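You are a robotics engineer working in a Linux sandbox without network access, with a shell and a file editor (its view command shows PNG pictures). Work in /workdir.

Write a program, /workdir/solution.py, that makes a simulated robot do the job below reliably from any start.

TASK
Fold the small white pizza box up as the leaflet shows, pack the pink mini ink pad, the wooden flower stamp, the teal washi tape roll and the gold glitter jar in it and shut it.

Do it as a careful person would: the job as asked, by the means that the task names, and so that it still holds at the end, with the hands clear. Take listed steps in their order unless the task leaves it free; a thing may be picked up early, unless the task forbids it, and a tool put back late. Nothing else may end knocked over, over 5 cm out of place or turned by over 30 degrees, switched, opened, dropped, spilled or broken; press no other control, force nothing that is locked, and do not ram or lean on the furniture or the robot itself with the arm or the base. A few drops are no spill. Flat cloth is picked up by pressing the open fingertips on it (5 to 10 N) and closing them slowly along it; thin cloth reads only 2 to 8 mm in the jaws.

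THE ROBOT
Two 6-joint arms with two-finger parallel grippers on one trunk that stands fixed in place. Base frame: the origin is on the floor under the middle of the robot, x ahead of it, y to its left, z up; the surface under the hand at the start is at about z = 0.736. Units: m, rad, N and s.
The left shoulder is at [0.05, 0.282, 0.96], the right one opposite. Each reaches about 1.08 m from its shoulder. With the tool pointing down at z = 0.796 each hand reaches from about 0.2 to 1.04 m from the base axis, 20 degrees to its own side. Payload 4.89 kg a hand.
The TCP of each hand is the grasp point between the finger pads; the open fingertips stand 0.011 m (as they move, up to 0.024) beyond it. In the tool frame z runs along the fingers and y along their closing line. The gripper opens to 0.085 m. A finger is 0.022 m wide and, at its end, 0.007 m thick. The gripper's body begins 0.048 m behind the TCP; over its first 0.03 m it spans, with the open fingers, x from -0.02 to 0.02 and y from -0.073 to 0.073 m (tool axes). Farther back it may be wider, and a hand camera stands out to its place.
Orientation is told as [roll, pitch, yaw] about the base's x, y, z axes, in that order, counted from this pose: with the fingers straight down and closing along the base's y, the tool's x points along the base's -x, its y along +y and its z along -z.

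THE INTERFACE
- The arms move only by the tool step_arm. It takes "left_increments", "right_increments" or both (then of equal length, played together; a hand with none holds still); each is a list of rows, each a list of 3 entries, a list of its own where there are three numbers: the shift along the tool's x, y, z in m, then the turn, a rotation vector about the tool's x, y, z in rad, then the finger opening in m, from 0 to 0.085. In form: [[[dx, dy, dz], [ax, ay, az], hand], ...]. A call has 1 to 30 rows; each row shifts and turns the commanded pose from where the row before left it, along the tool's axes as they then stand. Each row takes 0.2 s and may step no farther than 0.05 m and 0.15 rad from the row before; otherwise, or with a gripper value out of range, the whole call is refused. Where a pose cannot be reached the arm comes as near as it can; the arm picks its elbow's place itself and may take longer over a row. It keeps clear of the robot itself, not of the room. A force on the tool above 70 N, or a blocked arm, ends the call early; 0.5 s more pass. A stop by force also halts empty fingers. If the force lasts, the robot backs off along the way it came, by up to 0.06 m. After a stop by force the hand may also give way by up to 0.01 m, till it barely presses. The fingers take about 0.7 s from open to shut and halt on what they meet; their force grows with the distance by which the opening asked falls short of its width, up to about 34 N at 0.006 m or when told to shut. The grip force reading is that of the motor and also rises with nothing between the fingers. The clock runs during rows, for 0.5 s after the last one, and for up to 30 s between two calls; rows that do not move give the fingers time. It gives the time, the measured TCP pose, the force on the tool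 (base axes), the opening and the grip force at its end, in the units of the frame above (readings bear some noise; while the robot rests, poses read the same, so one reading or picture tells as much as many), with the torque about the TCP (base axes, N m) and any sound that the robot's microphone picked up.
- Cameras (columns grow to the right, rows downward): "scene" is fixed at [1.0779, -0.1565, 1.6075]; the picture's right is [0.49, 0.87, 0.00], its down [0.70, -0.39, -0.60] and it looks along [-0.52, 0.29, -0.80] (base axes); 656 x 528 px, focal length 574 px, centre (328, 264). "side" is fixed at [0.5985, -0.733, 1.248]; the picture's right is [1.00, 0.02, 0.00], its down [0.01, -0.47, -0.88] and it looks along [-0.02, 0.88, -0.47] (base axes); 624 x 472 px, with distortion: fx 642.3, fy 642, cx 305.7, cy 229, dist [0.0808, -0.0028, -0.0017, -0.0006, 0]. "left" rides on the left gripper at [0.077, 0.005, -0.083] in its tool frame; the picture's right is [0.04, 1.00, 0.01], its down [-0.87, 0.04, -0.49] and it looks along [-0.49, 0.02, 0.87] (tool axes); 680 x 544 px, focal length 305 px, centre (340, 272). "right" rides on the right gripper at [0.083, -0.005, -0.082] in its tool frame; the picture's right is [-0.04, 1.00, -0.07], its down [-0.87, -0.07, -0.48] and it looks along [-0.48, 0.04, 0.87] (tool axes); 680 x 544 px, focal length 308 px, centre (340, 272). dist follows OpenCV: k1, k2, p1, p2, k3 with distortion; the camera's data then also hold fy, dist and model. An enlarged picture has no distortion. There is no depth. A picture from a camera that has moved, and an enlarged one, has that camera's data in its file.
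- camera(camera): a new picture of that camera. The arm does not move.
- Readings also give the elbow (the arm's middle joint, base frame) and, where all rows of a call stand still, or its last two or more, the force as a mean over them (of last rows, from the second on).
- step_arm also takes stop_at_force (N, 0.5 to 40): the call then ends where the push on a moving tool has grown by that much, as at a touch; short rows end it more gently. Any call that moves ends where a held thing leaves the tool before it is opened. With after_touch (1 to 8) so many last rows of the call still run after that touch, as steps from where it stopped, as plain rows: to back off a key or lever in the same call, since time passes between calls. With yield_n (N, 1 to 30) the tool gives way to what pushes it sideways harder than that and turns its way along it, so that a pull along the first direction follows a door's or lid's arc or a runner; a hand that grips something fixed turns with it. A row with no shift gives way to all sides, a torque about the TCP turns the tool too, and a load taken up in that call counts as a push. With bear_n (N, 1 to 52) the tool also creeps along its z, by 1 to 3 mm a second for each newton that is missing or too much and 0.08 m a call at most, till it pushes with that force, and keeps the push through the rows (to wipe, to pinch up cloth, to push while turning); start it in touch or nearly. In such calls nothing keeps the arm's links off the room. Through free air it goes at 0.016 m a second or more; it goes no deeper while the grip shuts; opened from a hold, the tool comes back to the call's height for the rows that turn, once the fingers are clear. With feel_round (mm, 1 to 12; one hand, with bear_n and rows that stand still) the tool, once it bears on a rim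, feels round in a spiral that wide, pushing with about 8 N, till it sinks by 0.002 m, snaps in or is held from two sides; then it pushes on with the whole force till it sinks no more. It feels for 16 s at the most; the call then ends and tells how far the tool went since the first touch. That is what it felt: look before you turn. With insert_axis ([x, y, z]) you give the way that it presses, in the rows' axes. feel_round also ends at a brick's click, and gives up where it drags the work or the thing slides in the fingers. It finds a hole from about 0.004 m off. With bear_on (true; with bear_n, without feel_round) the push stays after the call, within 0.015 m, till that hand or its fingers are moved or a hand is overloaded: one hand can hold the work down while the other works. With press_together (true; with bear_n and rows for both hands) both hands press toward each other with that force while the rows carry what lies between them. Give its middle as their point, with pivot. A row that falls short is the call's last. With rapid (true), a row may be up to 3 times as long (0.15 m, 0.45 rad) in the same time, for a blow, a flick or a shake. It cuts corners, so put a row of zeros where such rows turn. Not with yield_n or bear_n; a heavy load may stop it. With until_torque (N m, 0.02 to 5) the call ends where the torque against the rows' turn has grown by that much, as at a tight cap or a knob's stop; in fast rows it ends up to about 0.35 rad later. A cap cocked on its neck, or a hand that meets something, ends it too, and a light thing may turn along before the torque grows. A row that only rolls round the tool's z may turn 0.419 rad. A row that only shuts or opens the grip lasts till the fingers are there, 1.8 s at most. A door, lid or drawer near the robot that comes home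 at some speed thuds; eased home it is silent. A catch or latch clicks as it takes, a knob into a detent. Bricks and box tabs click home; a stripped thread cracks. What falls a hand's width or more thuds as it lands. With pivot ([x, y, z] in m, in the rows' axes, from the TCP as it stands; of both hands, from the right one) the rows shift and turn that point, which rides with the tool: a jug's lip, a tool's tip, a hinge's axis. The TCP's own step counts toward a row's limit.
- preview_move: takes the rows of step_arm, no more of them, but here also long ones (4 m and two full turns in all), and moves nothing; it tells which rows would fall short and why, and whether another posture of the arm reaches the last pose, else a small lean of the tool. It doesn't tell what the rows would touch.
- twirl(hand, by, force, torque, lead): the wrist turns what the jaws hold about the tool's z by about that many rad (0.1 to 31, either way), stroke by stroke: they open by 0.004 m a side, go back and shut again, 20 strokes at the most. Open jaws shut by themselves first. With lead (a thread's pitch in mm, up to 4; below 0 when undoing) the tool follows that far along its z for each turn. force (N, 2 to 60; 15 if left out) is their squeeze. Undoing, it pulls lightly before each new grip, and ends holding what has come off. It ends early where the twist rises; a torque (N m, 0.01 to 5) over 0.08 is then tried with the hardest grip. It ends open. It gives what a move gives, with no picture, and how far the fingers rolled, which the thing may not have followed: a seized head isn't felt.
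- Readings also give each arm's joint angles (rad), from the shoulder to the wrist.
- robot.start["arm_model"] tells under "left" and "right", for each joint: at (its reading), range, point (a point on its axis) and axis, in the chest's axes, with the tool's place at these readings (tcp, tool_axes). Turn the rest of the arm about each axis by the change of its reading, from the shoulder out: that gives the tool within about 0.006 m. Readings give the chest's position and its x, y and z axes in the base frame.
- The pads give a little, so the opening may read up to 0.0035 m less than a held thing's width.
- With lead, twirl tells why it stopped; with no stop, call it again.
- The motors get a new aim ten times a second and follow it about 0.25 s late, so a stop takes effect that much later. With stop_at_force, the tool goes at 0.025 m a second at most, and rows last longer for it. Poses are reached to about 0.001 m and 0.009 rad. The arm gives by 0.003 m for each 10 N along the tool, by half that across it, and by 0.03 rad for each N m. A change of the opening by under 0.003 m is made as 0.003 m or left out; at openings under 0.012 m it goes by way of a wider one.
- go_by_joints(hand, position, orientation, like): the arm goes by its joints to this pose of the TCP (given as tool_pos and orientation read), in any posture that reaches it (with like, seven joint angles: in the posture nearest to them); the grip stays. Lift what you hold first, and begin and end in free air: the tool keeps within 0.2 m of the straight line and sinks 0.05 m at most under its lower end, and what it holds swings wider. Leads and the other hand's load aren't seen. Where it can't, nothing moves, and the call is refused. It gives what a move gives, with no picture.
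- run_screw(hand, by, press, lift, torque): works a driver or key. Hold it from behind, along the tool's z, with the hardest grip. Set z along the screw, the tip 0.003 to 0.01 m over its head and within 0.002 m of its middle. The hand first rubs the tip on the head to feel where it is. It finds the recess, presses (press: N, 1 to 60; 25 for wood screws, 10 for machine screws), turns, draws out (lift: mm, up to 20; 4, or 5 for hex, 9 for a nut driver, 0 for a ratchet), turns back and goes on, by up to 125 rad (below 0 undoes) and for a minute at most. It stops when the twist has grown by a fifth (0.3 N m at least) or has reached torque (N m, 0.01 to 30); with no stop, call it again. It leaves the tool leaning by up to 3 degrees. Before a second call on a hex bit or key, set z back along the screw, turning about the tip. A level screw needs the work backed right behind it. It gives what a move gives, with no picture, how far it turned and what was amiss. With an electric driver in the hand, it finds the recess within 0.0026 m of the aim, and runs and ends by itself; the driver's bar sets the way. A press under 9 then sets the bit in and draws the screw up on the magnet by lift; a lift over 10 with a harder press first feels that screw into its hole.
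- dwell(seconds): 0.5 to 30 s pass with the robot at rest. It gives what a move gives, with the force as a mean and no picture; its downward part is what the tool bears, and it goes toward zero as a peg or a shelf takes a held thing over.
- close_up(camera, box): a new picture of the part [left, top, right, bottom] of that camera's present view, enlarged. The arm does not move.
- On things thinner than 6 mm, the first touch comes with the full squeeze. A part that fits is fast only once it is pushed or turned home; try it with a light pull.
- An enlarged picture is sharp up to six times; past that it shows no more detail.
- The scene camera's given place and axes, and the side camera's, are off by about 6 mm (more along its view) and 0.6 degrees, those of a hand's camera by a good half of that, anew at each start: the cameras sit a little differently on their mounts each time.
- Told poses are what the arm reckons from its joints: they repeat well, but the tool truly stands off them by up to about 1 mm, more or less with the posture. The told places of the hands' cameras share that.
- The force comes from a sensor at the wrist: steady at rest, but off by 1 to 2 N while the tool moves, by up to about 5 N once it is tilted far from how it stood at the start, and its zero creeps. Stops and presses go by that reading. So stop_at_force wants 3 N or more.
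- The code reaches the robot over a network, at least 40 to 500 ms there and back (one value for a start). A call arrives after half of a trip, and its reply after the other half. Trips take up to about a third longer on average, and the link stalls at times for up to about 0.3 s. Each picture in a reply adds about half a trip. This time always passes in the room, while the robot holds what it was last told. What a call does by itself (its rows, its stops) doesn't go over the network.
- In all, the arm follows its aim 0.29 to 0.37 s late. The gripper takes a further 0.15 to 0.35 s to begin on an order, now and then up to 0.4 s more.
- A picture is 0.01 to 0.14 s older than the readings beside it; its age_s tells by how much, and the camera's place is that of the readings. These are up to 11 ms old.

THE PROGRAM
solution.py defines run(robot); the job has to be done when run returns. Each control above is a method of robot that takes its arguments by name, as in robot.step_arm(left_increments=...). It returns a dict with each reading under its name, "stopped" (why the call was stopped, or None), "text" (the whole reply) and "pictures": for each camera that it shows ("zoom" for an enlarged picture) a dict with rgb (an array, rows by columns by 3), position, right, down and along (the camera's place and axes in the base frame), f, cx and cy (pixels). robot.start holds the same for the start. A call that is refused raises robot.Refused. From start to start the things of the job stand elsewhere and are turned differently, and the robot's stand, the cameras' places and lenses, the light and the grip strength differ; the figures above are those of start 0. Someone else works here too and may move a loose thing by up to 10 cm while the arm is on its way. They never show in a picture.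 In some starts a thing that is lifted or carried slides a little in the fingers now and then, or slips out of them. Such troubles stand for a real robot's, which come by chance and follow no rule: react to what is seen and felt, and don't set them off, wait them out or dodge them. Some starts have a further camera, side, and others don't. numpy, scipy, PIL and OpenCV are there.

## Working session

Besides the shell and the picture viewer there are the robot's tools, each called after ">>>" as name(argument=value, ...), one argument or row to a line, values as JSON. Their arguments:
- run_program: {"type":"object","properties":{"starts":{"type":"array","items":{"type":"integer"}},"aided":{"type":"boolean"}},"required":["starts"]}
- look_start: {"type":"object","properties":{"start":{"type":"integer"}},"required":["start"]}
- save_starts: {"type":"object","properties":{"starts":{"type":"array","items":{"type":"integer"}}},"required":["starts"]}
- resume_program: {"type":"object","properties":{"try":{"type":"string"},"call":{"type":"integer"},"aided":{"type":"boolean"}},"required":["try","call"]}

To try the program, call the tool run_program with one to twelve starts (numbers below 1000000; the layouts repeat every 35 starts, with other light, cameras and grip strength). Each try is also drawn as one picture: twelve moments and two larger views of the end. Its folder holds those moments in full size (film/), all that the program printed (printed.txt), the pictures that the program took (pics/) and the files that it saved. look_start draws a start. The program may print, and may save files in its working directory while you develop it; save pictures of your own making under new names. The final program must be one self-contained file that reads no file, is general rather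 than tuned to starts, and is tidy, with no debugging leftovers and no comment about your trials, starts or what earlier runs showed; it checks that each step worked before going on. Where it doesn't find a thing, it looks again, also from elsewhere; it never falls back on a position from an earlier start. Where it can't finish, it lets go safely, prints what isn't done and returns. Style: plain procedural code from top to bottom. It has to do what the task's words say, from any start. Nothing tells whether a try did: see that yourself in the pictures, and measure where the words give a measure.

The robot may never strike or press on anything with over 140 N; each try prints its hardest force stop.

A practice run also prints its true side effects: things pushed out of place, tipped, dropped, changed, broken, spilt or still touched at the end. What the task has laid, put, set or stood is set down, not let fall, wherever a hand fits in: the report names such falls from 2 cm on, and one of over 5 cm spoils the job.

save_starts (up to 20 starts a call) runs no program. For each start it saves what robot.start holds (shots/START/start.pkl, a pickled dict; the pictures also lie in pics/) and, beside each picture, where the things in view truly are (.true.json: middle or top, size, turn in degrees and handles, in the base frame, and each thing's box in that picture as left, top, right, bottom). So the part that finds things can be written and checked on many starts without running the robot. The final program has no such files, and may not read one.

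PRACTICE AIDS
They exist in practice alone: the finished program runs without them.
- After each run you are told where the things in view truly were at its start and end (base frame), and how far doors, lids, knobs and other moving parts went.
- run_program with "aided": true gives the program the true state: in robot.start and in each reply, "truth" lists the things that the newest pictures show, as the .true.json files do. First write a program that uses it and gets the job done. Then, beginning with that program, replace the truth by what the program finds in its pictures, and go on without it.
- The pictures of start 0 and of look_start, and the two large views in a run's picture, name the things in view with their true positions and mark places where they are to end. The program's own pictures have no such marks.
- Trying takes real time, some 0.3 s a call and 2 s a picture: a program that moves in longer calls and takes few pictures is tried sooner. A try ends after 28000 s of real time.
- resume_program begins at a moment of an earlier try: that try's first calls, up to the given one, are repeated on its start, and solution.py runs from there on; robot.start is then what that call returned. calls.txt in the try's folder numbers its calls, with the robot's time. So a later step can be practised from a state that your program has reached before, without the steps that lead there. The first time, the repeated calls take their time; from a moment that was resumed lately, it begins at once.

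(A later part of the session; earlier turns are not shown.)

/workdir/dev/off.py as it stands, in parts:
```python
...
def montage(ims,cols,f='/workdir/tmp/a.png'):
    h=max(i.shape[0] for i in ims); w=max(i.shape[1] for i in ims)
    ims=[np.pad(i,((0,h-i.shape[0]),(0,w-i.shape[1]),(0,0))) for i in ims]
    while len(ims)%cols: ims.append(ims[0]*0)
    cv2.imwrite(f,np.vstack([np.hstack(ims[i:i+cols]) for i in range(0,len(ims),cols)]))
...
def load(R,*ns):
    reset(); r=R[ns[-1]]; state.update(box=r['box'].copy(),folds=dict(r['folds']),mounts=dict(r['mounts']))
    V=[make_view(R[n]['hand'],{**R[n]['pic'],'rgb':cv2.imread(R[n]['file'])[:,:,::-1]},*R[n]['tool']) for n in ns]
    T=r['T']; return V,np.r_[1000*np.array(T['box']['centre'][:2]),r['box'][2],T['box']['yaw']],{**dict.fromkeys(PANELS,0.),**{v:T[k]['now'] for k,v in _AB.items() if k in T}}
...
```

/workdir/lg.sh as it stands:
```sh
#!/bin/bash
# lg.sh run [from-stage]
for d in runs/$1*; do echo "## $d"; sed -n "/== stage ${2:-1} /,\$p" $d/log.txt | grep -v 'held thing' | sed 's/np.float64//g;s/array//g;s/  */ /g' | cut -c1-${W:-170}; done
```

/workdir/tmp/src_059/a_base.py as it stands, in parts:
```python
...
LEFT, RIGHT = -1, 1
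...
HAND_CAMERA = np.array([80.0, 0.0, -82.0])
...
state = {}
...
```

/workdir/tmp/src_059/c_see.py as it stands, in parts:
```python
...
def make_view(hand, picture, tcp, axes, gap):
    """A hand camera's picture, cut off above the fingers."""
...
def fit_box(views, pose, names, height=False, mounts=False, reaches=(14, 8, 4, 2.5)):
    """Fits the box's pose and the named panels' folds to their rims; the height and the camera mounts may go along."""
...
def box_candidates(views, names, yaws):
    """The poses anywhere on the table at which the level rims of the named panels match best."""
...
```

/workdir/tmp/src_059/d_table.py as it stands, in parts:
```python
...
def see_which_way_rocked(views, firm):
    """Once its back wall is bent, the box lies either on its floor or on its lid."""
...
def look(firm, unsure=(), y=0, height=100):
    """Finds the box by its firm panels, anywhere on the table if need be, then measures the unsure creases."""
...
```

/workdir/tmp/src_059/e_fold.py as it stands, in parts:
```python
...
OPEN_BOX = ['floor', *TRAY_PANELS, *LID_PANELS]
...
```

View /workdir/tmp/a.png

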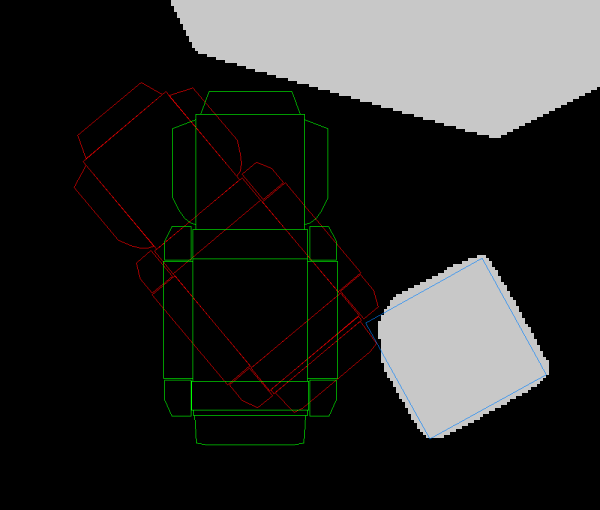

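```bash
cd /workdir
sed -n '395,480p' runs/059_start111/calls.txt | cut -c1-150; ls runs/059_start111/pics | grep png | tail -42 | tr '\n' ' '
```

```text
395 1041.6 s dwell
396 1041.8 s camera
397 1042.1 s camera
398 1050.5 s step_arm
399 1057.2 s step_arm
400 1058.5 s step_arm
401 1059.7 s dwell
402 1059.9 s camera
403 1073.4 s step_arm
404 1074.5 s step_arm
405 1076.8 s step_arm
406 1079.3 s step_arm
407 1082.0 s step_arm
408 1083.9 s step_arm
409 1088.2 s step_arm
410 1089.4 s step_arm
411 1090.7 s step_arm
412 1097.2 s step_arm
413 1099.2 s step_arm
414 1101.3 s step_arm
415 1103.6 s step_arm
416 1105.1 s step_arm
417 1112.0 s step_arm
418 1113.1 s step_arm
419 1114.3 s dwell
420 1114.5 s camera
421 1114.9 s camera
422 1125.1 s step_arm
423 1126.2 s step_arm
424 1127.4 s dwell
425 1127.6 s camera
426 1127.9 s camera
427 1130.8 s step_arm
428 1131.8 s step_arm
429 1133.1 s dwell
430 1133.3 s camera
431 1133.6 s camera
432 1136.4 s step_arm
433 1137.7 s dwell
434 1137.9 s camera
435 1138.2 s camera
436 1148.0 s step_arm
437 1149.0 s step_arm
438 1150.3 s dwell
439 1150.5 s camera
440 1150.8 s camera
441 1160.9 s step_arm
442 1162.2 s dwell
443 1162.4 s camera
444 1162.8 s camera
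445 1165.5 s step_arm
446 1166.8 s dwell
447 1167.0 s camera
448 1167.3 s camera
449 1170.1 s step_arm
450 1171.4 s dwell
451 1171.6 s camera
452 1172.0 s camera
453 1181.7 s step_arm
454 1182.9 s dwell
455 1183.1 s camera
456 1183.5 s camera
457 1194.4 s step_arm
458 1195.5 s step_arm
459 1196.7 s dwell
460 1197.0 s camera
461 1197.3 s camera
462 1200.1 s step_arm
463 1201.4 s dwell
464 1201.6 s camera
465 1201.9 s camera
466 1204.7 s step_arm
467 1205.9 s dwell
468 1206.2 s camera
469 1206.6 s camera
470 1213.4 s step_arm
471 1215.1 s step_arm
472 1216.9 s step_arm
473 1218.6 s step_arm
371_left.png 372_right.png 375_left.png 376_right.png 380_left.png 381_right.png 387_left.png 388_right.png 393_right.png 407_left.png 408_right.png 413_right.png 428_left.png 429_right.png 434_right.png 449_left.png 450_right.png 455_right.png 474_left.png 475_right.png 479_left.png 480_right.png 485_left.png 486_right.png 489_left.png 490_right.png 494_left.png 495_right.png 498_left.png 499_right.png 502_left.png 503_right.png 506_left.png 507_right.png 510_left.png 511_right.png 516_left.png 517_right.png 520_left.png 521_right.png 524_left.png 525_right.png 
```

```bash
cd /workdir && W=200 ./lg.sh 060_start114 7 | head -120
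```

```text
## runs/060_start114
[218 572s] == stage 7 make_room_for ('front', ['floor', 'fro [614.1 198.7 749.2 -82.8]
[218 572s] best_pose [662.1 246.7 749.2 -82. ]
[228 602s] look d [-0.6 0.8 -0.1] q0.94 | LS86 RS84 LBE81 RBE80 LFE81 RFE82 true [-0.7 -1.5 1.8] y-82 t0
[228 602s] best_pose [661.6 247.5 749.2 -82. ]
[228 602s] == stage 8 fold_front () [661.6 247.5 749.2 -82.1]
[244 640s] look d [ 4.6 1.4 -0.1] q0.89 IW=29 | LS86 RS84 LBE81 RBE80 LFE81 RFE82 IW28 true [-0.2 -1.1 0.8] y-82 t0
[274 714s] >> ['heard: click, click']
[280 722s] look d [1.1 0.1 0. ] q0.91 LS=87 RS=88 LBE=81 RBE=81 | LS88 RS88 LBE81 RBE80 LFE90 RFE90 FW89 WT79 IW100 true [-0.2 -1.3 0.8] y-82 t0
[280 722s] == stage 9 make_room_for ('lid', ['back', 'lid', [667.3 249. 749.2 -82.2]
[280 722s] best_pose [563.3 233. 749.2 -82. ]
[292 755s] look d [-0. 1.7 -0.1] q0.91 | LS90 RS88 LBE81 RBE80 LFE90 RFE90 WT79 IW100 true [-0.5 -1.2 0.8] y-82 t0
[292 755s] best_pose [555.3 234.7 749.2 -82. ]
[292 755s] == stage 10 fold_back_wall () [563.3 234.7 749.2 -82.1]
[314 831s] look d [ 1.1 0.2 -0. ] q0.91 FLOOR=41 | LS88 RS88 LBE83 RBE83 LFE90 RFE90 WT79 IW100 true [-0.5 -1.2 1.2] y-82 t41
[314 831s] == stage 11 fold_panel (('wing', 1), 1, (72.35, [564.4 234.9 749.2 -82.1]
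[330 872s] look d [-0.5 0.4 -0.2] q0.86 RW=0 | LS88 RS88 LBE83 RBE83 LFE90 RFE90 WT79 true [-0.2 -0.8 1.2] y-82 t41
[346 912s] look d [ 0.1 -0. -0. ] q0.86 RW=0 | LS88 RS88 LBE83 RBE83 LFE90 RFE90 WT79 true [-0.2 -0.9 1.2] y-82 t41
[362 952s] look d [0.9 2.6 0.5] q0.87 RW=31 | LS88 RS88 LBE83 RBE83 LFE90 RFE90 WT79 RW30 true [-0.6 -1.6 1.2] y-82 t41
[376 1001s] look d [0.1 0.1 0. ] q0.86 RW=94 | LS88 RS88 LBE83 RBE83 LFE90 RFE90 WT79 RW93 true [-0.5 -1.8 1.2] y-82 t41
[376 1001s] == stage 12 fold_panel (('wing', -1), -1, (-72. [565. 237.9 749.2 -81.9]
[392 1041s] look d [ 1.8 -4.6 -0.1] q0.85 LW=29 | LS88 RS88 LBE83 RBE83 LFE90 RFE90 WT79 LW29 RW93 true [-0.1 -0.7 1.3] y-82 t40
[406 1091s] look d [-0.1 0.1 0. ] q0.86 LW=98 | LS88 RS88 LBE83 RBE83 LFE90 RFE90 WT79 LW98 RW93 true [-0. -0.6 1.3] y-82 t40
[406 1091s] == stage 13 fold_panel ('flap', -1, (-15, 273.7 [566.7 233.4 749.2 -82. ]
[422 1129s] look d [-0.1 -0.2 0.1] q0.86 FLAP=29 | LS88 RS88 LBE83 RBE83 RFE90 BW40 FLAP30 LW98 RW93 true [-0.2 -0.5 1.3] y-82 t40
[435 1163s] look d [0.1 0.2 0. ] q0.86 FLAP=57 | LS88 RS88 LBE83 RBE83 RFE90 BW40 FLAP58 LW98 RW93 true [ 0. -0.7 1.3] y-82 t40
[435 1163s] == stage 14 make_room_for ('packing', ['floor', (' [566.8 233.4 749.2 -81.9]
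[435 1163s] best_pose [622.8 209.4 749.2 -82. ]
[446 1192s] look d [-0.1 -2.2 0.2] q0.74 | LS88 RS88 LBE83 RBE83 LFE90 RFE90 BW40 FW89 WT79 IW100 true [-0.3 -0.6 1.4] y-82 t39
[446 1192s] best_pose [622.6 207.2 749.2 -82. ]
[446 1192s] == stage 15 tip_back () [622.6 207.2 749.2 -81.8]
[453 1210s] look d [-1.1 -0.5 0.4] q0.80 | LS88 RS88 LBE84 RBE84 LFE90 BW42 FLAP58 LW90 RW93 true [-0.3 -0.5 0.8] y-82 t0
[453 1210s] == stage 16 pack_things () [621.5 206.7 749.2 -81.3]
[466 1231s] spot 400 g94/1 t80/2 i82/1 s81/2
[473 1267s] look d [ 0.2 -0. -0.1] q0.79 | LS88 RS88 LBE84 RBE84 LFE90 RFE90 WT79 IW100 LW90 RW93 true [-0.4 -0.7 0.8] y-82 t0
[473 1267s] spot 62
[473 1267s] best_pose [621.8 206.7 749.2 -82. ]
[479 1289s] spot 150 t86/1 i85/1 s82/1 g93/1
[479 1289s] footing 8.0
[479 1289s] pack glitter jar [ 8. 50. 33.2]
[493 1332s] look d [-0. 0.4 -0. ] q0.77 | LS88 RS88 LBE84 RBE84 LFE90 RFE90 WT79 IW100 LW90 RW93 true [-0. -0.7 0.8] y-82 t0
[493 1332s] spot 62 g86/2
[493 1332s] best_pose [621.7 207.1 749.2 -82. ]
[498 1353s] spot 150 t92/1 i87/1
[498 1353s] footing 8.0
[498 1353s] pack tape roll [ 7.8 20. 44.5]
[513 1397s] look d [ 0.1 -0.3 -0. ] q0.78 | LS88 RS88 LBE84 RBE84 LFE90 RFE90 WT79 IW100 LW90 RW93 true [-0.3 -0.8 0.8] y-82 t0
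[513 1397s] spot 62 t73/1 g87/4
[513 1397s] best_pose [621.8 206.8 749.2 -82. ]
[518 1417s] spot 150 i87/1 s82/1
[518 1417s] footing 8.0
[518 1417s] pack ink pad [ 7.3 110. 53. ]
[533 1465s] look d [ 0. 0. -0.1] q0.75 | LS88 RS88 LBE84 RBE84 LFE90 RFE90 WT79 IW100 LW90 RW93 true [-0.3 -0.8 0.8] y-82 t0
[533 1465s] spot 62 t73/1 i74/2 g93/2
[533 1465s] best_pose [621.9 206.8 749.2 -82. ]
[539 1487s] spot 150 s78/1
[539 1487s] footing 8.0
[539 1487s] pack stamp [ 7.8 30. 30.9]
[553 1530s] look d [ 0. -0. 0.] q0.72 | LS88 RS88 LBE84 RBE84 LFE90 RFE90 WT79 IW100 LW90 RW93 true [-0.3 -0.9 0.8] y-82 t0
[553 1530s] spot 62 t74/1 i75/1 s89/1 g93/1
[553 1530s] == stage 17 shut_box () [621.9 206.8 749.2 -81.5]
[577 1599s] lid_height 41.5
[586 1625s] lid_height 41.5
```

```bash
cd /workdir && cat > tmp/q4.py <<'E'
exec(open('dev/off.py').read())
import sys
d=sys.argv[1]
ims=[cv2.imread(glob.glob(f'runs/{d}/pics/{n}_*.png')[0]) for n in sys.argv[2:]]
montage([cv2.resize(i[:400],None,fx=.75,fy=.75,interpolation=cv2.INTER_AREA) for i in ims],3)
E
python3 tmp/q4.py 059_start111 449 450 455 474 475 485 494 495 510
```

```text
(no output)
```

View /workdir/tmp/a.png

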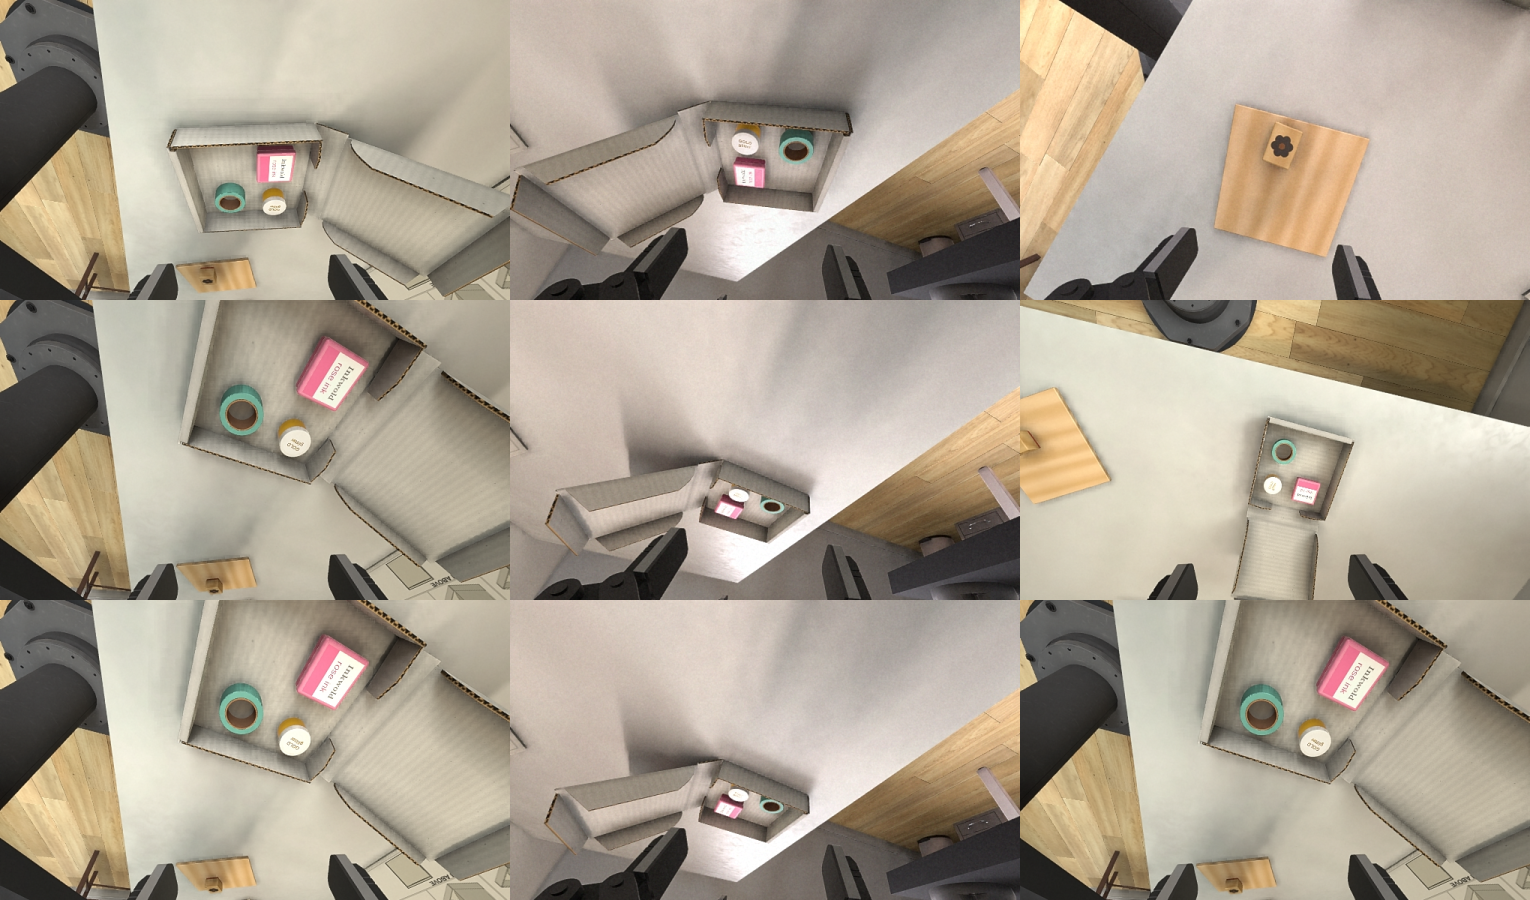

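```bash
cd /workdir && cat mk.py; cat > solution.py <<'E'
import numpy as np
def run(robot):
    s=robot.start
    print(s['right_tool_pos'],s['right_orientation'],s['right_grip_width'])
    for c in ('right','scene'):
        r=robot.camera(camera=c)
        for t in r['truth']:
            if 'stamp' in t['name'] or t['name']=='small white pizza box' or 'right side' in t['name']: print(c,{k:v for k,v in t.items() if k!='box'})
E
```

```text
# python3 mk.py [final | RUNDIRPREFIX STAGE] ; optional env X=dev/extra.py appended
import sys,glob,zlib,base64,pickle,os
src=''.join(open(f).read() for f in sorted(glob.glob('src/*.py')))
if sys.argv[1:]!=['final']:
    res='_RESUME=None\n'
    if len(sys.argv)>2:
        f=glob.glob(f'runs/{sys.argv[1]}*/state_{sys.argv[2]}.pkl'); f=min(f,key=len); raw=open(f,'rb').read(); print(f,'call',pickle.loads(raw)['n'])
        res=f'import pickle,zlib,base64\n_RESUME=pickle.loads(zlib.decompress(base64.b64decode({base64.b64encode(zlib.compress(raw))!r})))\n'
    src+=res+open('dev/shim.py').read()+(open(os.environ['X']).read() if os.environ.get('X') else '')
open('solution.py','w').write(src); compile(src,'s','exec')
```

>>> resume_program(
  try="059_start111",
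  call=409,
  aided=true,
)

```text
start 111: the program ran to its end; ended at 1089 s after 2 calls; force stops 0; side effects: kit stamp is still touched; picture: runs/061_start111/film.png
truly, at the start (base frame, m): small white pizza box middle [0.672, 0.204, 0.735], turned -92.0 degrees; pink mini ink pad middle [0.621, -0.18, 0.751], turned 18.0 degrees; small white pizza box inside top [0.674, 0.204, 0.736], turned -92.0 degrees; wooden flower stamp middle [0.532, -0.118, 0.754], turned 97.0 degrees; teal washi tape roll middle [0.543, -0.188, 0.752], turned -67.0 degrees; gold glitter jar middle [0.584, -0.133, 0.755], turned 112.0 degrees; small white pizza box front wall middle [0.571, 0.208, 0.735], turned to -0.0 degrees (shut 90.0, open 0.0); small white pizza box wall top middle [0.548, 0.208, 0.735], turned to 0.0 degrees (shut 90.0, open 0.0); small white pizza box inner wall middle [0.525, 0.209, 0.735], turned to 0.0 degrees (shut 90.0, open 0.0); small white pizza box right front ear middle [0.566, 0.112, 0.735], turned to 0.0 degrees (shut 90.0, open 0.0); small white pizza box right side middle [0.669, 0.108, 0.735], turned to 0.0 degrees (shut 90.0, open 0.0); small white pizza box left front ear middle [0.573, 0.304, 0.735], turned to 0.0 degrees (shut 90.0, open 0.0); flowered tea towel middle [0.632, -0.501, 0.755], its own corners [[0.649, -0.351, 0.734], [0.689, -0.491, 0.736], [0.558, -0.566, 0.735], [0.651, -0.503, 0.797]], 22% lying open; small goods board middle [0.56, -0.164, 0.737], turned 104.0 degrees; small white pizza box left side middle [0.675, 0.3, 0.735], turned to 0.0 degrees (shut 90.0, open 0.0); small white pizza box back wall middle [0.773, 0.201, 0.735], turned to -0.0 degrees (shut 90.0, open 0.0)
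truly, at the end (base frame, m): small white pizza box middle [0.62, 0.305, 0.735], turned -107.0 degrees; pink mini ink pad middle [0.66, 0.321, 0.746], turned -107.0 degrees; small white pizza box inside top [0.621, 0.304, 0.736], turned -107.0 degrees; wooden flower stamp middle [0.561, 0.213, 0.785], turned 98.0 degrees; teal washi tape roll middle [0.58, 0.28, 0.747], turned -131.0 degrees; gold glitter jar middle [0.642, 0.256, 0.75], turned 156.0 degrees; small white pizza box right side middle [0.598, 0.231, 0.754], turned to 88.3 degrees (shut 90.0, open 0.0); small white pizza box right front ear middle [0.529, 0.276, 0.755], turned to 89.5 degrees (shut 90.0, open 0.0); small white pizza box wall top middle [0.544, 0.327, 0.775], turned to 79.1 degrees (shut 90.0, open 0.0); small white pizza box inner wall middle [0.548, 0.326, 0.756], turned to 99.6 degrees (shut 90.0, open 0.0); small white pizza box front wall middle [0.541, 0.328, 0.754], turned to 89.3 degrees (shut 90.0, open 0.0); small white pizza box right back ear middle [0.681, 0.229, 0.755], turned to 83.5 degrees (shut 90.0, open 0.0); small white pizza box left front ear middle [0.56, 0.378, 0.755], turned to 89.5 degrees (shut 90.0, open 0.0); small white pizza box back wall middle [0.712, 0.277, 0.748], turned to 41.0 degrees (shut 90.0, open 0.0); small white pizza box left side middle [0.642, 0.378, 0.754], turned to 88.2 degrees (shut 90.0, open 0.0); small white pizza box right lid wing middle [0.754, 0.191, 0.823], turned to 94.5 degrees (shut 90.0, open 0.0)
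truly, parts that move: small white pizza box front wall turns from 90 (shut) to 0 (open) degrees: -0 at the start, -0.1 to 90.8 on the way, 89.3 at the end; small white pizza box wall top turns from 90 (shut) to 0 (open) degrees: 0 at the start, 0 to 79.3 on the way, 79.1 at the end; small white pizza box inner wall turns from 90 (shut) to 0 (open) degrees: 0 at the start, 0 to 126.4 on the way, 99.6 at the end; small white pizza box right front ear turns from 90 (shut) to 0 (open) degrees: 0 at the start, -19.7 to 155.2 on the way, 89.5 at the end; small white pizza box right side turns from 90 (shut) to 0 (open) degrees: 0 at the start, 0 to 142.8 on the way, 88.3 at the end; small white pizza box left front ear turns from 90 (shut) to 0 (open) degrees: 0 at the start, -22.3 to 154.5 on the way, 89.5 at the end; small white pizza box left side turns from 90 (shut) to 0 (open) degrees: 0 at the start, 0 to 143.8 on the way, 88.2 at the end; small white pizza box back wall turns from 90 (shut) to 0 (open) degrees: -0 at the start, -0.7 to 90.6 on the way, 41 at the end
[0.5608, 0.2139, 0.8092] [-0.002, -0.005, 1.707] 0.0337
right {'name': 'small white pizza box', 'centre': [0.62, 0.305, 0.735], 'size': [0.153, 0.163, 0.003], 'yaw': -107.0, 'tilt': 0, 'foot_top_z': [0.733, 0.736]}
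right {'name': 'wooden flower stamp', 'centre': [0.561, 0.213, 0.785], 'size': [0.046, 0.034, 0.025], 'yaw': 98.0, 'tilt': 2, 'foot_top_z': [0.772, 0.798]}
right {'name': 'small white pizza box right side', 'centre': [0.598, 0.231, 0.754], 'moves': 'turns', 'axis': [-0.96, 0.29, 0.0], 'pivot': [0.598, 0.231, 0.735], 'now': 88.3, 'shut_open': [90.0, 0.0]}
scene {'name': 'small white pizza box', 'centre': [0.62, 0.305, 0.735], 'size': [0.153, 0.163, 0.003], 'yaw': -107.0, 'tilt': 0, 'foot_top_z': [0.733, 0.736]}
scene {'name': 'wooden flower stamp', 'centre': [0.561, 0.213, 0.785], 'size': [0.046, 0.034, 0.025], 'yaw': 98.0, 'tilt': 2, 'foot_top_z': [0.772, 0.798]}
scene {'name': 'small white pizza box right side', 'centre': [0.598, 0.231, 0.754], 'moves': 'turns', 'axis': [-0.96, 0.29, 0.0], 'pivot': [0.598, 0.231, 0.735], 'now': 88.3, 'shut_open': [90.0, 0.0]}
```

```bash
cd /workdir && python3 mk.py final
cat runs/059_start111/pics/474_left.json; grep -n "OPEN_BOX *=" -A1 src/*.py; cat src/e_fold.py
```

```text
{"position": [0.572, 0.3832, 0.9668], "right": [0.991, 0.1256, 0.0457], "down": [0.0494, -0.6617, 0.7481], "along": [0.1243, -0.7392, -0.6619], "f": 288.3, "cx": 340.0, "cy": 272.0, "age_s": 0.082}src/e_fold.py:8:OPEN_BOX = ['floor', *TRAY_PANELS, *LID_PANELS]
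src/e_fold.py-9-
# ---------------------------------------------------------------- folding

LID_PANELS = ['back', 'lid', 'flap', *both('wing')]
FRONT_PANELS = ['front', 'top', 'inner']
FLAT_AFTER_SIDES = ['floor', *FRONT_PANELS, *LID_PANELS]
FLAT_AFTER_FRONT = ['floor', *LID_PANELS]
TRAY_PANELS = both('side', 'back ear')
OPEN_BOX = ['floor', *TRAY_PANELS, *LID_PANELS]


def pad_pose(hand, crease, way, out, z, lean=0):
    """One finger's rubber pad faces a crease from beyond it, so far out and so high."""
    jaw = 1 if abs(wrap(way - 10 * hand)) < 90 else -1
    return box_pose(np.r_[crease, z] + out * heading(way), 40, way + 90 * jaw, lean, 10 * jaw, (11, -20 * jaw))


def lift_edge(hand, crease, way, width, squeeze):
    """Presses a pad against the cut edge of a flat panel and takes it up by friction; tells if it came along."""
    def pad(out, z):
        return pad_pose(hand, crease, way, out, z)

    travel({hand: pad(width + 6, 7)})
    free = reading(hand, 'ft_force')
    move(hand, pad(width + 5, 0.6), step=3)
    squeeze = press(hand, lambda depth: pad(width - depth, 0.6), squeeze, 1.3 * squeeze)
    move(hand, *[pad(width * cos(a) - squeeze, 0.9 + 0.92 * width * sin(a)) for a in range(4, 53, 4)], step=10, wait=1)
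    felt = length(reading(hand, 'ft_force') - free) > 4
    move(hand, pad(width + 10, 32), pad(width + 10, 55), step=15)
    return felt


def fold_over(hand, crease, way, width, angle, seconds):
    """Folds a lifted panel well past upright and keeps it there, for it springs back by about half."""
    def pad(out, z):
        return pad_pose(hand, crease, way, out, z, 8)

    def arc(a):
        return pad((width - 7) * cos(a) + 1.5 * sin(a), 1.5 + (width - 7) * sin(a) - 1.5 * cos(a))

    travel({hand: pad(width + 7, 5)})
    move(hand, pad(0.88 * width, 5), pad(0.66 * width, 0.4 * width), *map(arc, np.linspace(60, angle, 8)), step=6)
    call('dwell', seconds=seconds)
    move(hand, *map(arc, np.linspace(angle, 50, 6)), pad(30, 60), step=10)


def fold_panel(name, hand, crease, way, width, angle, rest, holder, firm):
    """Lifts a panel and folds it over to the angle, until it rests about where it should."""
    folds = state['folds']
    for attempt in range(7):
        with suppress(Blocked):
            hold_down(-hand, *holder)
            if folds[name] < 17:
                folds[name] = 28 * lift_edge(hand, crease, way, width, 17 + attempt / 2)
            else:
                fold_over(hand, crease, way, width, angle, 12 if rest > 70 else 0.5)
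                folds[name] = rest
        look([panel for panel in firm if panel != name], [name], y=min(crease[1], 230))
        if folds[name] >= rest - 3 - attempt:
            return
    raise Unfinished('a panel of the box does not stay folded')


def sweep_ear(side, end, start, angle):
    """Swings the ear at the front (-1) or back (+1) end of a side wall inward with the shut fingers."""
    tilt = min(state['folds']['side', side], 88)
    up_wall, off_wall = np.array([side * cos(tilt), 0, sin(tilt)]), np.array([-side * sin(tilt), 0, cos(tilt)])
    along_wall, corner = np.array([0, end, 0]), np.array([76.5 * side, 78.2 * end, 1.5])

    def finger(a, height=13):
        point = (corner + height * up_wall + 30 * (along_wall * cos(a) + off_wall * sin(a))
                 - 13.5 * (off_wall * cos(a) - along_wall * sin(a)))
        return box_pose(point, 0, inward(side), 12)

    travel({side: finger(start)})
    move(side, *map(finger, np.linspace(start, angle, 17)), step=10, wait=2)
    move(side, *map(finger, (125, 95, 65)), finger(60, 65), step=15)


def nudge_side(side, x):
    def finger(x, z):
        return box_pose((x * side, 0, z), 0, inward(side), 12, spot=(-11, 0))

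    travel({side: finger(100, 28)})
    move(side, finger(x, 28), step=6, wait=8)
    move(side, finger(95, 28), finger(95, 70), step=20)


def fold_ears(side):
    folds, ears = state['folds'], {-1: ('front ear', side), 1: ('back ear', side)}
    for attempt in range(4):
        with suppress(Blocked):
            hold_down(-side, -30 * side, 0, gap=50)
            for end, ear in ears.items():
                if folds[ear] < 70:
                    sweep_ear(side, end, max(folds[ear], 0) - 32, 156 + 4 * attempt)
                    folds[ear] = 80
            nudge_side(side, 75.5 - 1.5 * attempt)
        look(FLAT_AFTER_SIDES, [('side', side), *ears.values()])
        if folds['side', side] >= 80 - attempt and min(folds[ear] for ear in ears.values()) >= 70 - 4 * attempt:
            return
    raise Unfinished('an ear does not stay folded in')


def on_inner_wall(front, top, inner, along, off):
    """The y and z of a point so far along the inner wall and so far off its outer face."""
    point = np.array([-81.6, 1.5])
    for angle, width in ((front, 39.1), (front + top, 6.6), (front + top + inner, along)):
        point = point + width * np.array([-cos(angle), sin(angle)])
    return point - off * np.array([sin(angle), cos(angle)])


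def rolling_finger(y, z, gap=0, roll=0):
    return box_pose((0, y, z), gap, inward(RIGHT), roll=roll, spot=(0, -gap / 2))


def raise_front_wall():
    """Gets under the lifted inner wall and pushes the front wall up by it."""
    travel({RIGHT: rolling_finger(-182, 5)})
    move(RIGHT, *[rolling_finger(y, z) for y, z in ((-171, 5), (-164, 16), (-156.7, 22), (-148, 24), (-140, 25))],
         step=4, wait=1)
    rising = [on_inner_wall(front, 14, inner, along, 8) - (5, 7.5)
              for front, inner, along in ((12, 72, 25), (35, 70, 27), (60, 70, 28), (72, 73, 28), (77, 81, 28))]
    move(RIGHT, *[rolling_finger(*point) for point in rising], rolling_finger(*rising[-1], 0, 5), step=5, wait=1)
    for gap in (13, 20, 28):
        move(RIGHT, rolling_finger(*rising[-1], gap, 5), step=2, wait=1)


def catch_front_wall():
    """Stands a front wall that has sprung half open up again with the rear finger."""
    travel({RIGHT: rolling_finger(-50, 48, 75, -20)})
    move(RIGHT, rolling_finger(-30, 54, 75, -20), rolling_finger(-16, 62, 75, -20), step=4)
    for gap in (65, 55, 46, 38, 32):
        move(RIGHT, rolling_finger(-86.5 + gap * cos(20), 37 + gap * sin(20), gap, -20), step=4, wait=1)


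def roll_inner_wall():
    """With the jaws astride the front wall, turns the inner wall down over the ears."""
    for a, roll, back in ((0, -15, 3), (15, -20, 3), (30, -20, 2.5), (42, -15, 1.5), (52, -10, 0), (62, -5, 0),
                          (71, 0, 0)):
        y, z = -80.5 + 24 * cos(a) + 1.5 * sin(a) + a / 18, 46 - 26 * sin(a) + 1.5 * cos(a) - a / 18
        move(RIGHT, rolling_finger(y - back, z, (y + 84) / cos(roll), roll), step=3, wait=2)


def lock_front_wall():
    """Squeezes the double wall while the other hand bears on its top, until the tabs click into their slots."""
    clicks = state['clicks']
    move(RIGHT, box_pose((0, -75, 10), 24, inward(RIGHT)), step=3, wait=1)
    move(RIGHT, box_pose((0, -78.2, 11), 0, inward(RIGHT)), wait=4)
    above, pressed = (box_pose((-58, -77, z), 0, inward(LEFT), 30, spot=(11, 0)) for z in (50, 34))
    travel({LEFT: box_pose((-85, 30, 70), 0, inward(LEFT), 30)})
    travel({LEFT: above})
    move(LEFT, pressed, step=2, wait=1)
    for _ in range(6):
        set_gap(RIGHT, 12.5)
        if state['clicks'] >= clicks + 2:
            break
        set_gap(RIGHT, 0)
    move(LEFT, raised(above, 75))
    set_gap(RIGHT, 40)


def fold_front():
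    folds, clicks = state['folds'], state['clicks']
    for attempt in range(7):
        with suppress(Blocked):
            hold_down(LEFT, -5, 40, force=34)
            if folds['inner'] < 15:
                folds['inner'] = 26 * lift_edge(RIGHT, (0, -122.7), -90, 41.3, 18 + attempt / 2)
            else:
                (catch_front_wall if folds['front'] else raise_front_wall)()
                folds.update(front=52, top=33, inner=73)
                roll_inner_wall()
                lock_front_wall()
        if state['clicks'] > clicks:
            folds.update(front=89.5, top=80, inner=99)
            look(LID_PANELS, both('side', 'back ear'))
            return
        look([*FLAT_AFTER_FRONT, *both('side', 'back ear')], [] if folds['front'] else ['inner'], y=-110)
    raise Unfinished('the front wall is not locked')


def tray_finger(angle, radius, below, roll):
    """The rear finger's pad meets the tilted tray's front edge, with its tip so far below that."""
    point = 0, 81.6 - radius * cos(angle) + below * sin(roll), 2 + radius * sin(angle) - below * cos(roll)
    return box_pose(point, 70, inward(RIGHT), roll=-roll, spot=(0, 35))


def fold_back_wall():
    """With the lid held down, stands the tray on its back wall; the box then lies on its lid."""
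    folds = state['folds']
    for _ in range(4):
        bent = max(folds['back'], folds['floor'])
        with suppress(Blocked):
            hold_down(LEFT, -10, 205, height=170)
            if bent < 15:
                travel({RIGHT: tray_finger(0, 177, -4, 10)})
                move(RIGHT, tray_finger(0, 160, -4, 10), step=4, wait=1)
                move(RIGHT, *[tray_finger(a, 160 + a / 25, -4, 10) for a in range(5, 56, 5)], step=20, wait=5)
                move(RIGHT, tray_finger(35, 163, -4, 10), tray_finger(22, 167, -4, 10), step=12)
                move(RIGHT, tray_finger(20, 185, 0, 30), step=12)
            else:
                travel({RIGHT: tray_finger(bent, 185, 0, 30)}, 170)
            start = max(bent, 20) - 5
            move(RIGHT, tray_finger(start, 185, 18, 30), tray_finger(start, 165, 18, 30), step=8)
            arc = [tray_finger(a, 165, np.interp(a, [45, 99], [18, 30]), np.interp(a, [40, 80], [30, 10]))
                   for a in np.linspace(start, 99, 18)]
            move(RIGHT, *arc, step=20)
            call('dwell', seconds=20)
            move(RIGHT, *arc[:2:-1], tray_finger(35, 190, 18, 30), tray_finger(48, 200, 0, 10), step=20)
        folds.update(floor=42, back=0)
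        views = views_of_box(150, 185)
        if fit_box(views, state['box'], LID_PANELS)[2] < 0.45:
            folds.update(floor=0, back=25)
            look(TRAY_PANELS, ['back'], y=60)
        else:
            look(LID_PANELS, ['floor'], y=150)
        if max(folds['floor'], folds['back']) > 32:
            return
    raise Unfinished('the back wall does not stay folded')


def tip_back():
    """Lays the tray back on its floor."""
    def finger(a):
        point = 20, 81.6 - 110 * cos(a) + 6 * sin(a), 1.5 + 110 * sin(a) + 6 * cos(a)
        return box_pose(point, 0, inward(RIGHT), 27, spot=(11, 0))

    for _ in range(4):
        if not state['folds']['floor']:
            return
        with suppress(Blocked):
            travel({RIGHT: finger(65)}, 160)
            move(RIGHT, *map(finger, range(60, -1, -5)), step=8)
            state['folds'].update(floor=0, back=state['folds']['floor'])
        look(OPEN_BOX, y=60)
    raise Unfinished('the box does not stand on its floor')


def fold_box():
    find_blank()
    turn_blank()
    for side in (RIGHT, LEFT):
        fold_panel(('side', side), side, (76.5 * side, 0), 90 - 90 * side, 39.5, 154, 85, (-50 * side, 0, 70),
                   FLAT_AFTER_SIDES)
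    for side in HANDS:
        fold_ears(side)
    make_room_for('front', FLAT_AFTER_SIDES)
    fold_front()
    make_room_for('lid', LID_PANELS)
    fold_back_wall()
    for side in (RIGHT, LEFT):
        fold_panel(('wing', side), side, (72.35 * side, 185), 90 - 90 * side, 31.15, 168, 93, (-30 * side, 195, 70),
                   OPEN_BOX)
    fold_panel('flap', LEFT, (-15, 273.7), 90, 30.8, 115, 55, (20, 190, 0, 32), OPEN_BOX)
    make_room_for('packing', OPEN_BOX)
    tip_back()
```

```bash
cd /workdir && cat src/g_shut.py; cat dev/shim.py | head -90
```

```text
# ---------------------------------------------------------------- shutting the lid

SHUT_HEIGHT = 44.0


def on_lid(angle, along, off):
    """The y and z of a point so far along the lid and off its outer face; the back wall goes up first."""
    back = min(angle, 90)
    return np.array([81.6 + 39.1 * cos(back) + along * cos(angle) + off * sin(angle),
                     1.5 + 39.1 * sin(back) + along * sin(angle) - off * cos(angle)])


def lid_finger(y, z, roll=-10, gap=80):
    """The left hand is open, and its rear finger leads the lid."""
    return box_pose((-14, y, z), gap, inward(LEFT), 15, roll, (0, gap / 2))


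def steady_finger(x, y, z, gap=0):
    return box_pose((x, y, z), gap, inward(RIGHT), 35)


def swing_lid():
    """The right hand holds the box by its front wall until the lid is well over."""
    back, lid = state['folds']['back'], state['folds']['lid']
    start = np.degrees(np.arccos((39.1 * cos(back) + 153 * cos(back + lid) + 14) / 192.1))
    rising = [lid_finger(*on_lid(angle, 153, 2) - (0, 22), np.interp(angle, [35, 60], [-4, -10]))
              for angle in np.linspace(start, 90, 12)]
    travel({RIGHT: steady_finger(45, -78.2, 24, 24), LEFT: rising[0]}, 172 + lid / 2)
    set_gap(RIGHT, 0)
    move(LEFT, *rising, *[lid_finger(*on_lid(angle, 131, 1.5)) for angle in range(95, 136, 5)], step=20, wait=1)
    set_gap(RIGHT, 22)
    move(RIGHT, steady_finger(70, -78, 58, 22), steady_finger(170, -90, 90, 22), step=15)
    move(LEFT, *[lid_finger(*on_lid(angle, 131, 1.5)) for angle in range(140, 163, 5)], step=20, wait=1)


def tuck_flap():
    """With the right hand behind the back wall, the left one's front finger bends the flap in as the lid goes down."""
    def tuck(y, ajar, roll, gap):
        return lid_finger(y, 45.5 + (81.6 - y) * np.tan(np.radians(ajar)), roll, gap)

    move(RIGHT, steady_finger(170, 130, 70), steady_finger(20, 125, 60), steady_finger(-5, 115, 28))
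    move(RIGHT, steady_finger(-5, 94, 28), step=6, wait=1)
    for stage in ((-36, 15, 17, 80), (-36, 15, 17, 60), (-8, 15, 17, 60), (-8, 11, 14, 60), (-8, 7, 9, 60),
                  (-8, 4, 5, 64), (-10, 2, 2, 72), (-15, -2, -4, 75)):
        move(LEFT, tuck(*stage), step=3, wait=2)
    move(LEFT, raised(state['aims'][LEFT], 85), step=6)
    move(RIGHT, steady_finger(20, 125, 40), steady_finger(150, 130, 70), step=15)


def press_lid():
    above, home = (box_pose((0, -45, z), 60, 90) for z in (75, 38))
    stand_back(RIGHT)
    travel({LEFT: above}, 120)
    move(LEFT, home, step=3, stop_at_force=12)


def distance_from_edge():
    return on_table(to_world(mirrored((78, -84)))).min()


def push_from_edge():
    """Pushes the shut box by its front wall until it stands well on the table."""
    def fingers(y):
        return box_pose((0, y, 14), 70, 90, spot=(-11, 0))

    stand_back(RIGHT)
    travel({LEFT: fingers(-120)}, 120)
    state['box'][:3] = to_world((0, 35 - distance_from_edge(), 0))
    move(LEFT, fingers(-83), fingers(-100), step=5, stop_at_force=8)


def lid_height(views):
    """The height at which the two hands' pictures agree on the lid's print; zero if they do nowhere."""
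    heights, agreement = np.arange(36, 60, 0.5), []
    for height in heights:
        prints = [from_above(view, state['box'], 45, height)[1] @ (1, 0, -1) for view in views]
        agreement.append(np.corrcoef(prints[0].ravel(), prints[1].ravel())[0, 1])
    return heights[np.argmax(agreement)] * (max(agreement) > 0.7)


def shut_box():
    height = 0
    for _ in range(6):
        with suppress(Blocked):
            if not height:
                swing_lid()
                tuck_flap()
            elif height > SHUT_HEIGHT:
                press_lid()
            else:
                push_from_edge()
        height = lid_height(views_of_box(height=190))
        if 0 < height <= SHUT_HEIGHT and distance_from_edge() > 20:
            return
        if not height:
            state['folds'].update(back=51, lid=51)
            look(OPEN_BOX, height=200)
    raise Unfinished('the lid does not stay shut')


# ---- dev shim
import pickle as _pk, time as _tm
np.set_printoptions(precision=1, suppress=True, linewidth=200)
_D = {'n': 0, 'T': {}, 'views': [], 'fresh': set(), 'k': 0}
_AB = {'left side':('side',-1),'right side':('side',1),'left back ear':('back ear',-1),'right back ear':('back ear',1),'left front ear':('front ear',-1),'right front ear':('front ear',1),'back wall':'back','front wall':'front','wall top':'top','inner wall':'inner','lid':'lid','lid flap':'flap','left lid wing':('wing',-1),'right lid wing':('wing',1)}
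_SH = dict(zip(_AB.values(),'LS RS LBE RBE LFE RFE BW FW WT IW LID FLAP LW RW'.split()),floor='FLOOR')
def log(*a): print(f"[{_D['n']} {state['reading']['time']:.0f}s]", *a, file=open('log.txt', 'a'))
def _tr(): return ' '.join(f"{_SH[v]}{_D['T'][n]['now']:.0f}" for n, v in _AB.items() if n in _D['fresh'] and abs(_D['T'][n]['now']) > 2)
def _err():
    b = _D['T'].get('box'); return '' if not b else f"true {to_box(1000*np.array(b['centre']))-(0,81.6-81.6*cos(b['tilt']),81.6*sin(b['tilt']))} y{b['yaw']:.0f} t{b['tilt']}"
_call0 = call
def call(control, **kw):
    _D['n'] += 1; r = _call0(control, **kw)
    if control != 'camera' or _D.get('last') != 'camera': _D['fresh'] = set()
    _D['last'] = control
    for t in r.get('truth') or []:
        n = t['name'].replace('small white pizza ', '').replace('box ', ''); _D['T'][n] = t; _D['fresh'].add(n)
    ex = [l for l in r['text'].split('\n') if l and not l.startswith(('time', 'left', 'right', 'chest', 'stops so'))]
    if ex and control != 'camera' and not (state['carrying'] and 'as much as was asked' in str(ex)): log('>>', str(ex)[:105])
    if control in ('step_arm', 'dwell'):
        print(_D['n'], *[f"{HANDS[h][0]}{to_box(fingertip(h))} F{reading(h,'ft_force')@turn(UP,state['box'][3])} g{1000*reading(h,'grip_width'):.1f}" for h in HANDS if f'{HANDS[h]}_increments' in kw], *[f"o{length(reading(h,'ft_force')):.0f}" for h in HANDS if f'{HANDS[h]}_increments' not in kw and length(reading(h,'ft_force'))>5], _tr(), _err(), file=open('trace.txt', 'a'))
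    return r
_mv0 = make_view
def make_view(hand, picture, tcp, axes, gap):
    v = _mv0(hand, picture, tcp, axes, gap)
    _D['views'].append(dict(n=_D['n'], hand=hand, tool=(tcp, axes, gap), pic={k: x for k, x in picture.items() if k != 'rgb'}, T={k: _D['T'][k] for k in _D['T']}, box=state['box'].copy(), folds=dict(state['folds']), mounts=dict(state['mounts'])))
    _pk.dump(_D['views'], open('views.pkl', 'wb')); return v
_look0 = look
def look(firm, unsure=(), *a, **k):
    b = state['box'].copy(); v = _look0(firm, unsure, *a, **k)
    log('look d', (state['box'] - b)[[0, 1, 3]], f"q{rim_match(v, state['box'], state['folds'], firm):.2f}", *[f"{_SH[n]}={state['folds'][n]:.0f}" for n in unsure], '|', _tr(), _err()); return v
def _wrap(name):
    f = globals()[name]
    def g(*a, **k):
        if name in _STAGES and not _D.get('in'):
            _D['k'] += 1
            if _RESUME and _D['k'] < _RESUME['k']: return
            _pk.dump(dict(k=_D['k'], n=_D['n'], state={x: (y.astype(np.float16) if x == 'room' else y) for x, y in state.items() if x not in ('robot', 'reading')}), open(f"state_{_D['k']}.pkl", 'wb'))
            log('== stage', _D['k'], name, str(a)[:24], state['box'])
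        _D['in'] = _D.get('in', 0) + 1
        try: r = f(*a, **k)
        finally: _D['in'] -= 1
        if name not in _STAGES: log(name, str(r)[:150] if name != 'search_box' else (r[0], r[2]))
        return r
    globals()[name] = g
_STAGES = 'find_blank turn_blank make_room_for fold_panel fold_ears fold_front fold_back_wall crease_lid_panel tip_back pack_things shut_box'.split()
for _n in _STAGES + ['best_pose', 'search_box', 'lid_height', 'footing']:
    if _n in globals(): _wrap(_n)
_begin0 = begin
def begin(robot):
    if 'left_tool_pos' not in robot.start: robot.start.update(robot.dwell(seconds=0.5)); _D['n'] += 1
    _begin0(robot)
    if _RESUME:
        state.update(_RESUME['state']); _D['n'] += _RESUME['n']
        if 'room' in state: state['room'] = state['room'].astype(float)

_IT={'ink pad':'pink mini ink pad','stamp':'wooden flower stamp','tape roll':'teal washi tape roll','glitter jar':'gold glitter jar'}
_spot0 = spot_things
def spot_things(*a, **k):
    r = _spot0(*a, **k)
    log('spot', a[2], *[f"{n[0]}{100*f['match']:.0f}/{length(f['place'] - 1000 * np.array(_D['T'][_IT[n]]['centre'][:2])) if _IT[n] in _D['T'] else 0:.0f}" for n, f in r.items()])
    return r
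_pack0 = pack
def pack(name, foot): log('pack', name, name in state['things'] and np.array(best_grip(name))); _pack0(name, foot)
```

```bash
cd /workdir && cat >> dev/off.py <<'E'
def json_view(run,n,cut=None):
    f=glob.glob(f'/workdir/runs/{run}/pics/{n:03d}_*.json')[0]; p=json.load(open(f)); p['rgb']=cv2.imread(f[:-4]+'png')[:,:,::-1]
    hand=LEFT if 'left' in f.split('/')[-1] else RIGHT
    C=np.array([p['right'],p['down'],p['along']]).T; M=np.array([[0,1,0],[-.87,0,-.49],[-.49,0,.87]]).T
    axes=C@M.T; return make_view(hand,p,1000*np.array(p['position'])-axes@HAND_CAMERA,axes,85)
def load_state(run,k):
    state.update(pickle.load(open(f'/workdir/runs/{run}/state_{k}.pkl','rb'))['state'])
    if 'room' in state: state['room']=state['room'].astype(float)
E
cat > tmp/q5.py <<'E'
exec(open('dev/off.py').read())
load_state('060_start111',17); print(state['box'],{k:round(v) for k,v in state['folds'].items()})
true=np.array([620,305,state['box'][2],-107.])
yaws = state['box'][3] + np.arange(-60, 61, 3)
for ns in ((474,475),(479,480,485,486,489,490)):
    V=[json_view('059_start111',n) for n in ns]
    f=fit_box(V,true,OPEN_BOX); print('from truth',f[0],f[2])
    for c in box_candidates(V,OPEN_BOX,yaws):
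        f=fit_box(V,c,OPEN_BOX); print(c,f[0],round(f[2],2))
    F=dict(state['folds']); see_which_way_rocked(V,OPEN_BOX); print('rocked',state['folds']['floor'],state['folds']['back']); state['folds']=F
E
python3 tmp/q5.py
```

```text
[601.51 183.25 732.92 -82.09] {'floor': 0, 'front': 90, 'top': 80, 'inner': 99, 'back': 42, 'lid': 0, 'flap': 57, ('side', -1): 88, ('side', 1): 87, ('front ear', -1): 82, ('front ear', 1): 83, ('back ear', -1): 84, ('back ear', 1): 84, ('wing', -1): 96, ('wing', 1): 94}
from truth [ 620.24  304.86  732.92 -106.83] 0.8313352590150773
[ 616.    304.    732.92 -106.09] [ 620.23  304.86  732.92 -106.83] 0.83
[628.   308.   732.92 -22.09] [620.66 303.   732.92 -16.11] 0.4
[624.   292.   732.92 -22.09] [623.96 300.29 732.92 -18.29] 0.34
[616.   272.   732.92 -22.09] [614.74 272.43 732.92 -18.71] 0.27
[ 632.    296.    732.92 -100.09] [ 620.3   304.87  732.92 -106.84] 0.83
[ 632.    312.    732.92 -115.09] [ 620.23  304.86  732.92 -106.83] 0.83
rocked 42.39684148989428 0
from truth [ 619.53  304.24  732.92 -106.47] 0.8610349386332599
[ 616.    304.    732.92 -106.09] [ 619.52  304.24  732.92 -106.47] 0.86
[ 636.    296.    732.92 -106.09] [ 619.51  304.22  732.92 -106.46] 0.86
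[ 620.    288.    732.92 -100.09] [ 619.53  304.24  732.92 -106.47] 0.86
[616.   296.   732.92 -22.09] [621.37 299.78 732.92 -17.08] 0.3
[ 804.    256.    732.92 -103.09] [ 816.7   244.98  732.92 -110.75] 0.29
[ 600.    304.    732.92 -106.09] [ 609.57  307.18  732.92 -106.21] 0.51
rocked 42.39684148989428 0
```

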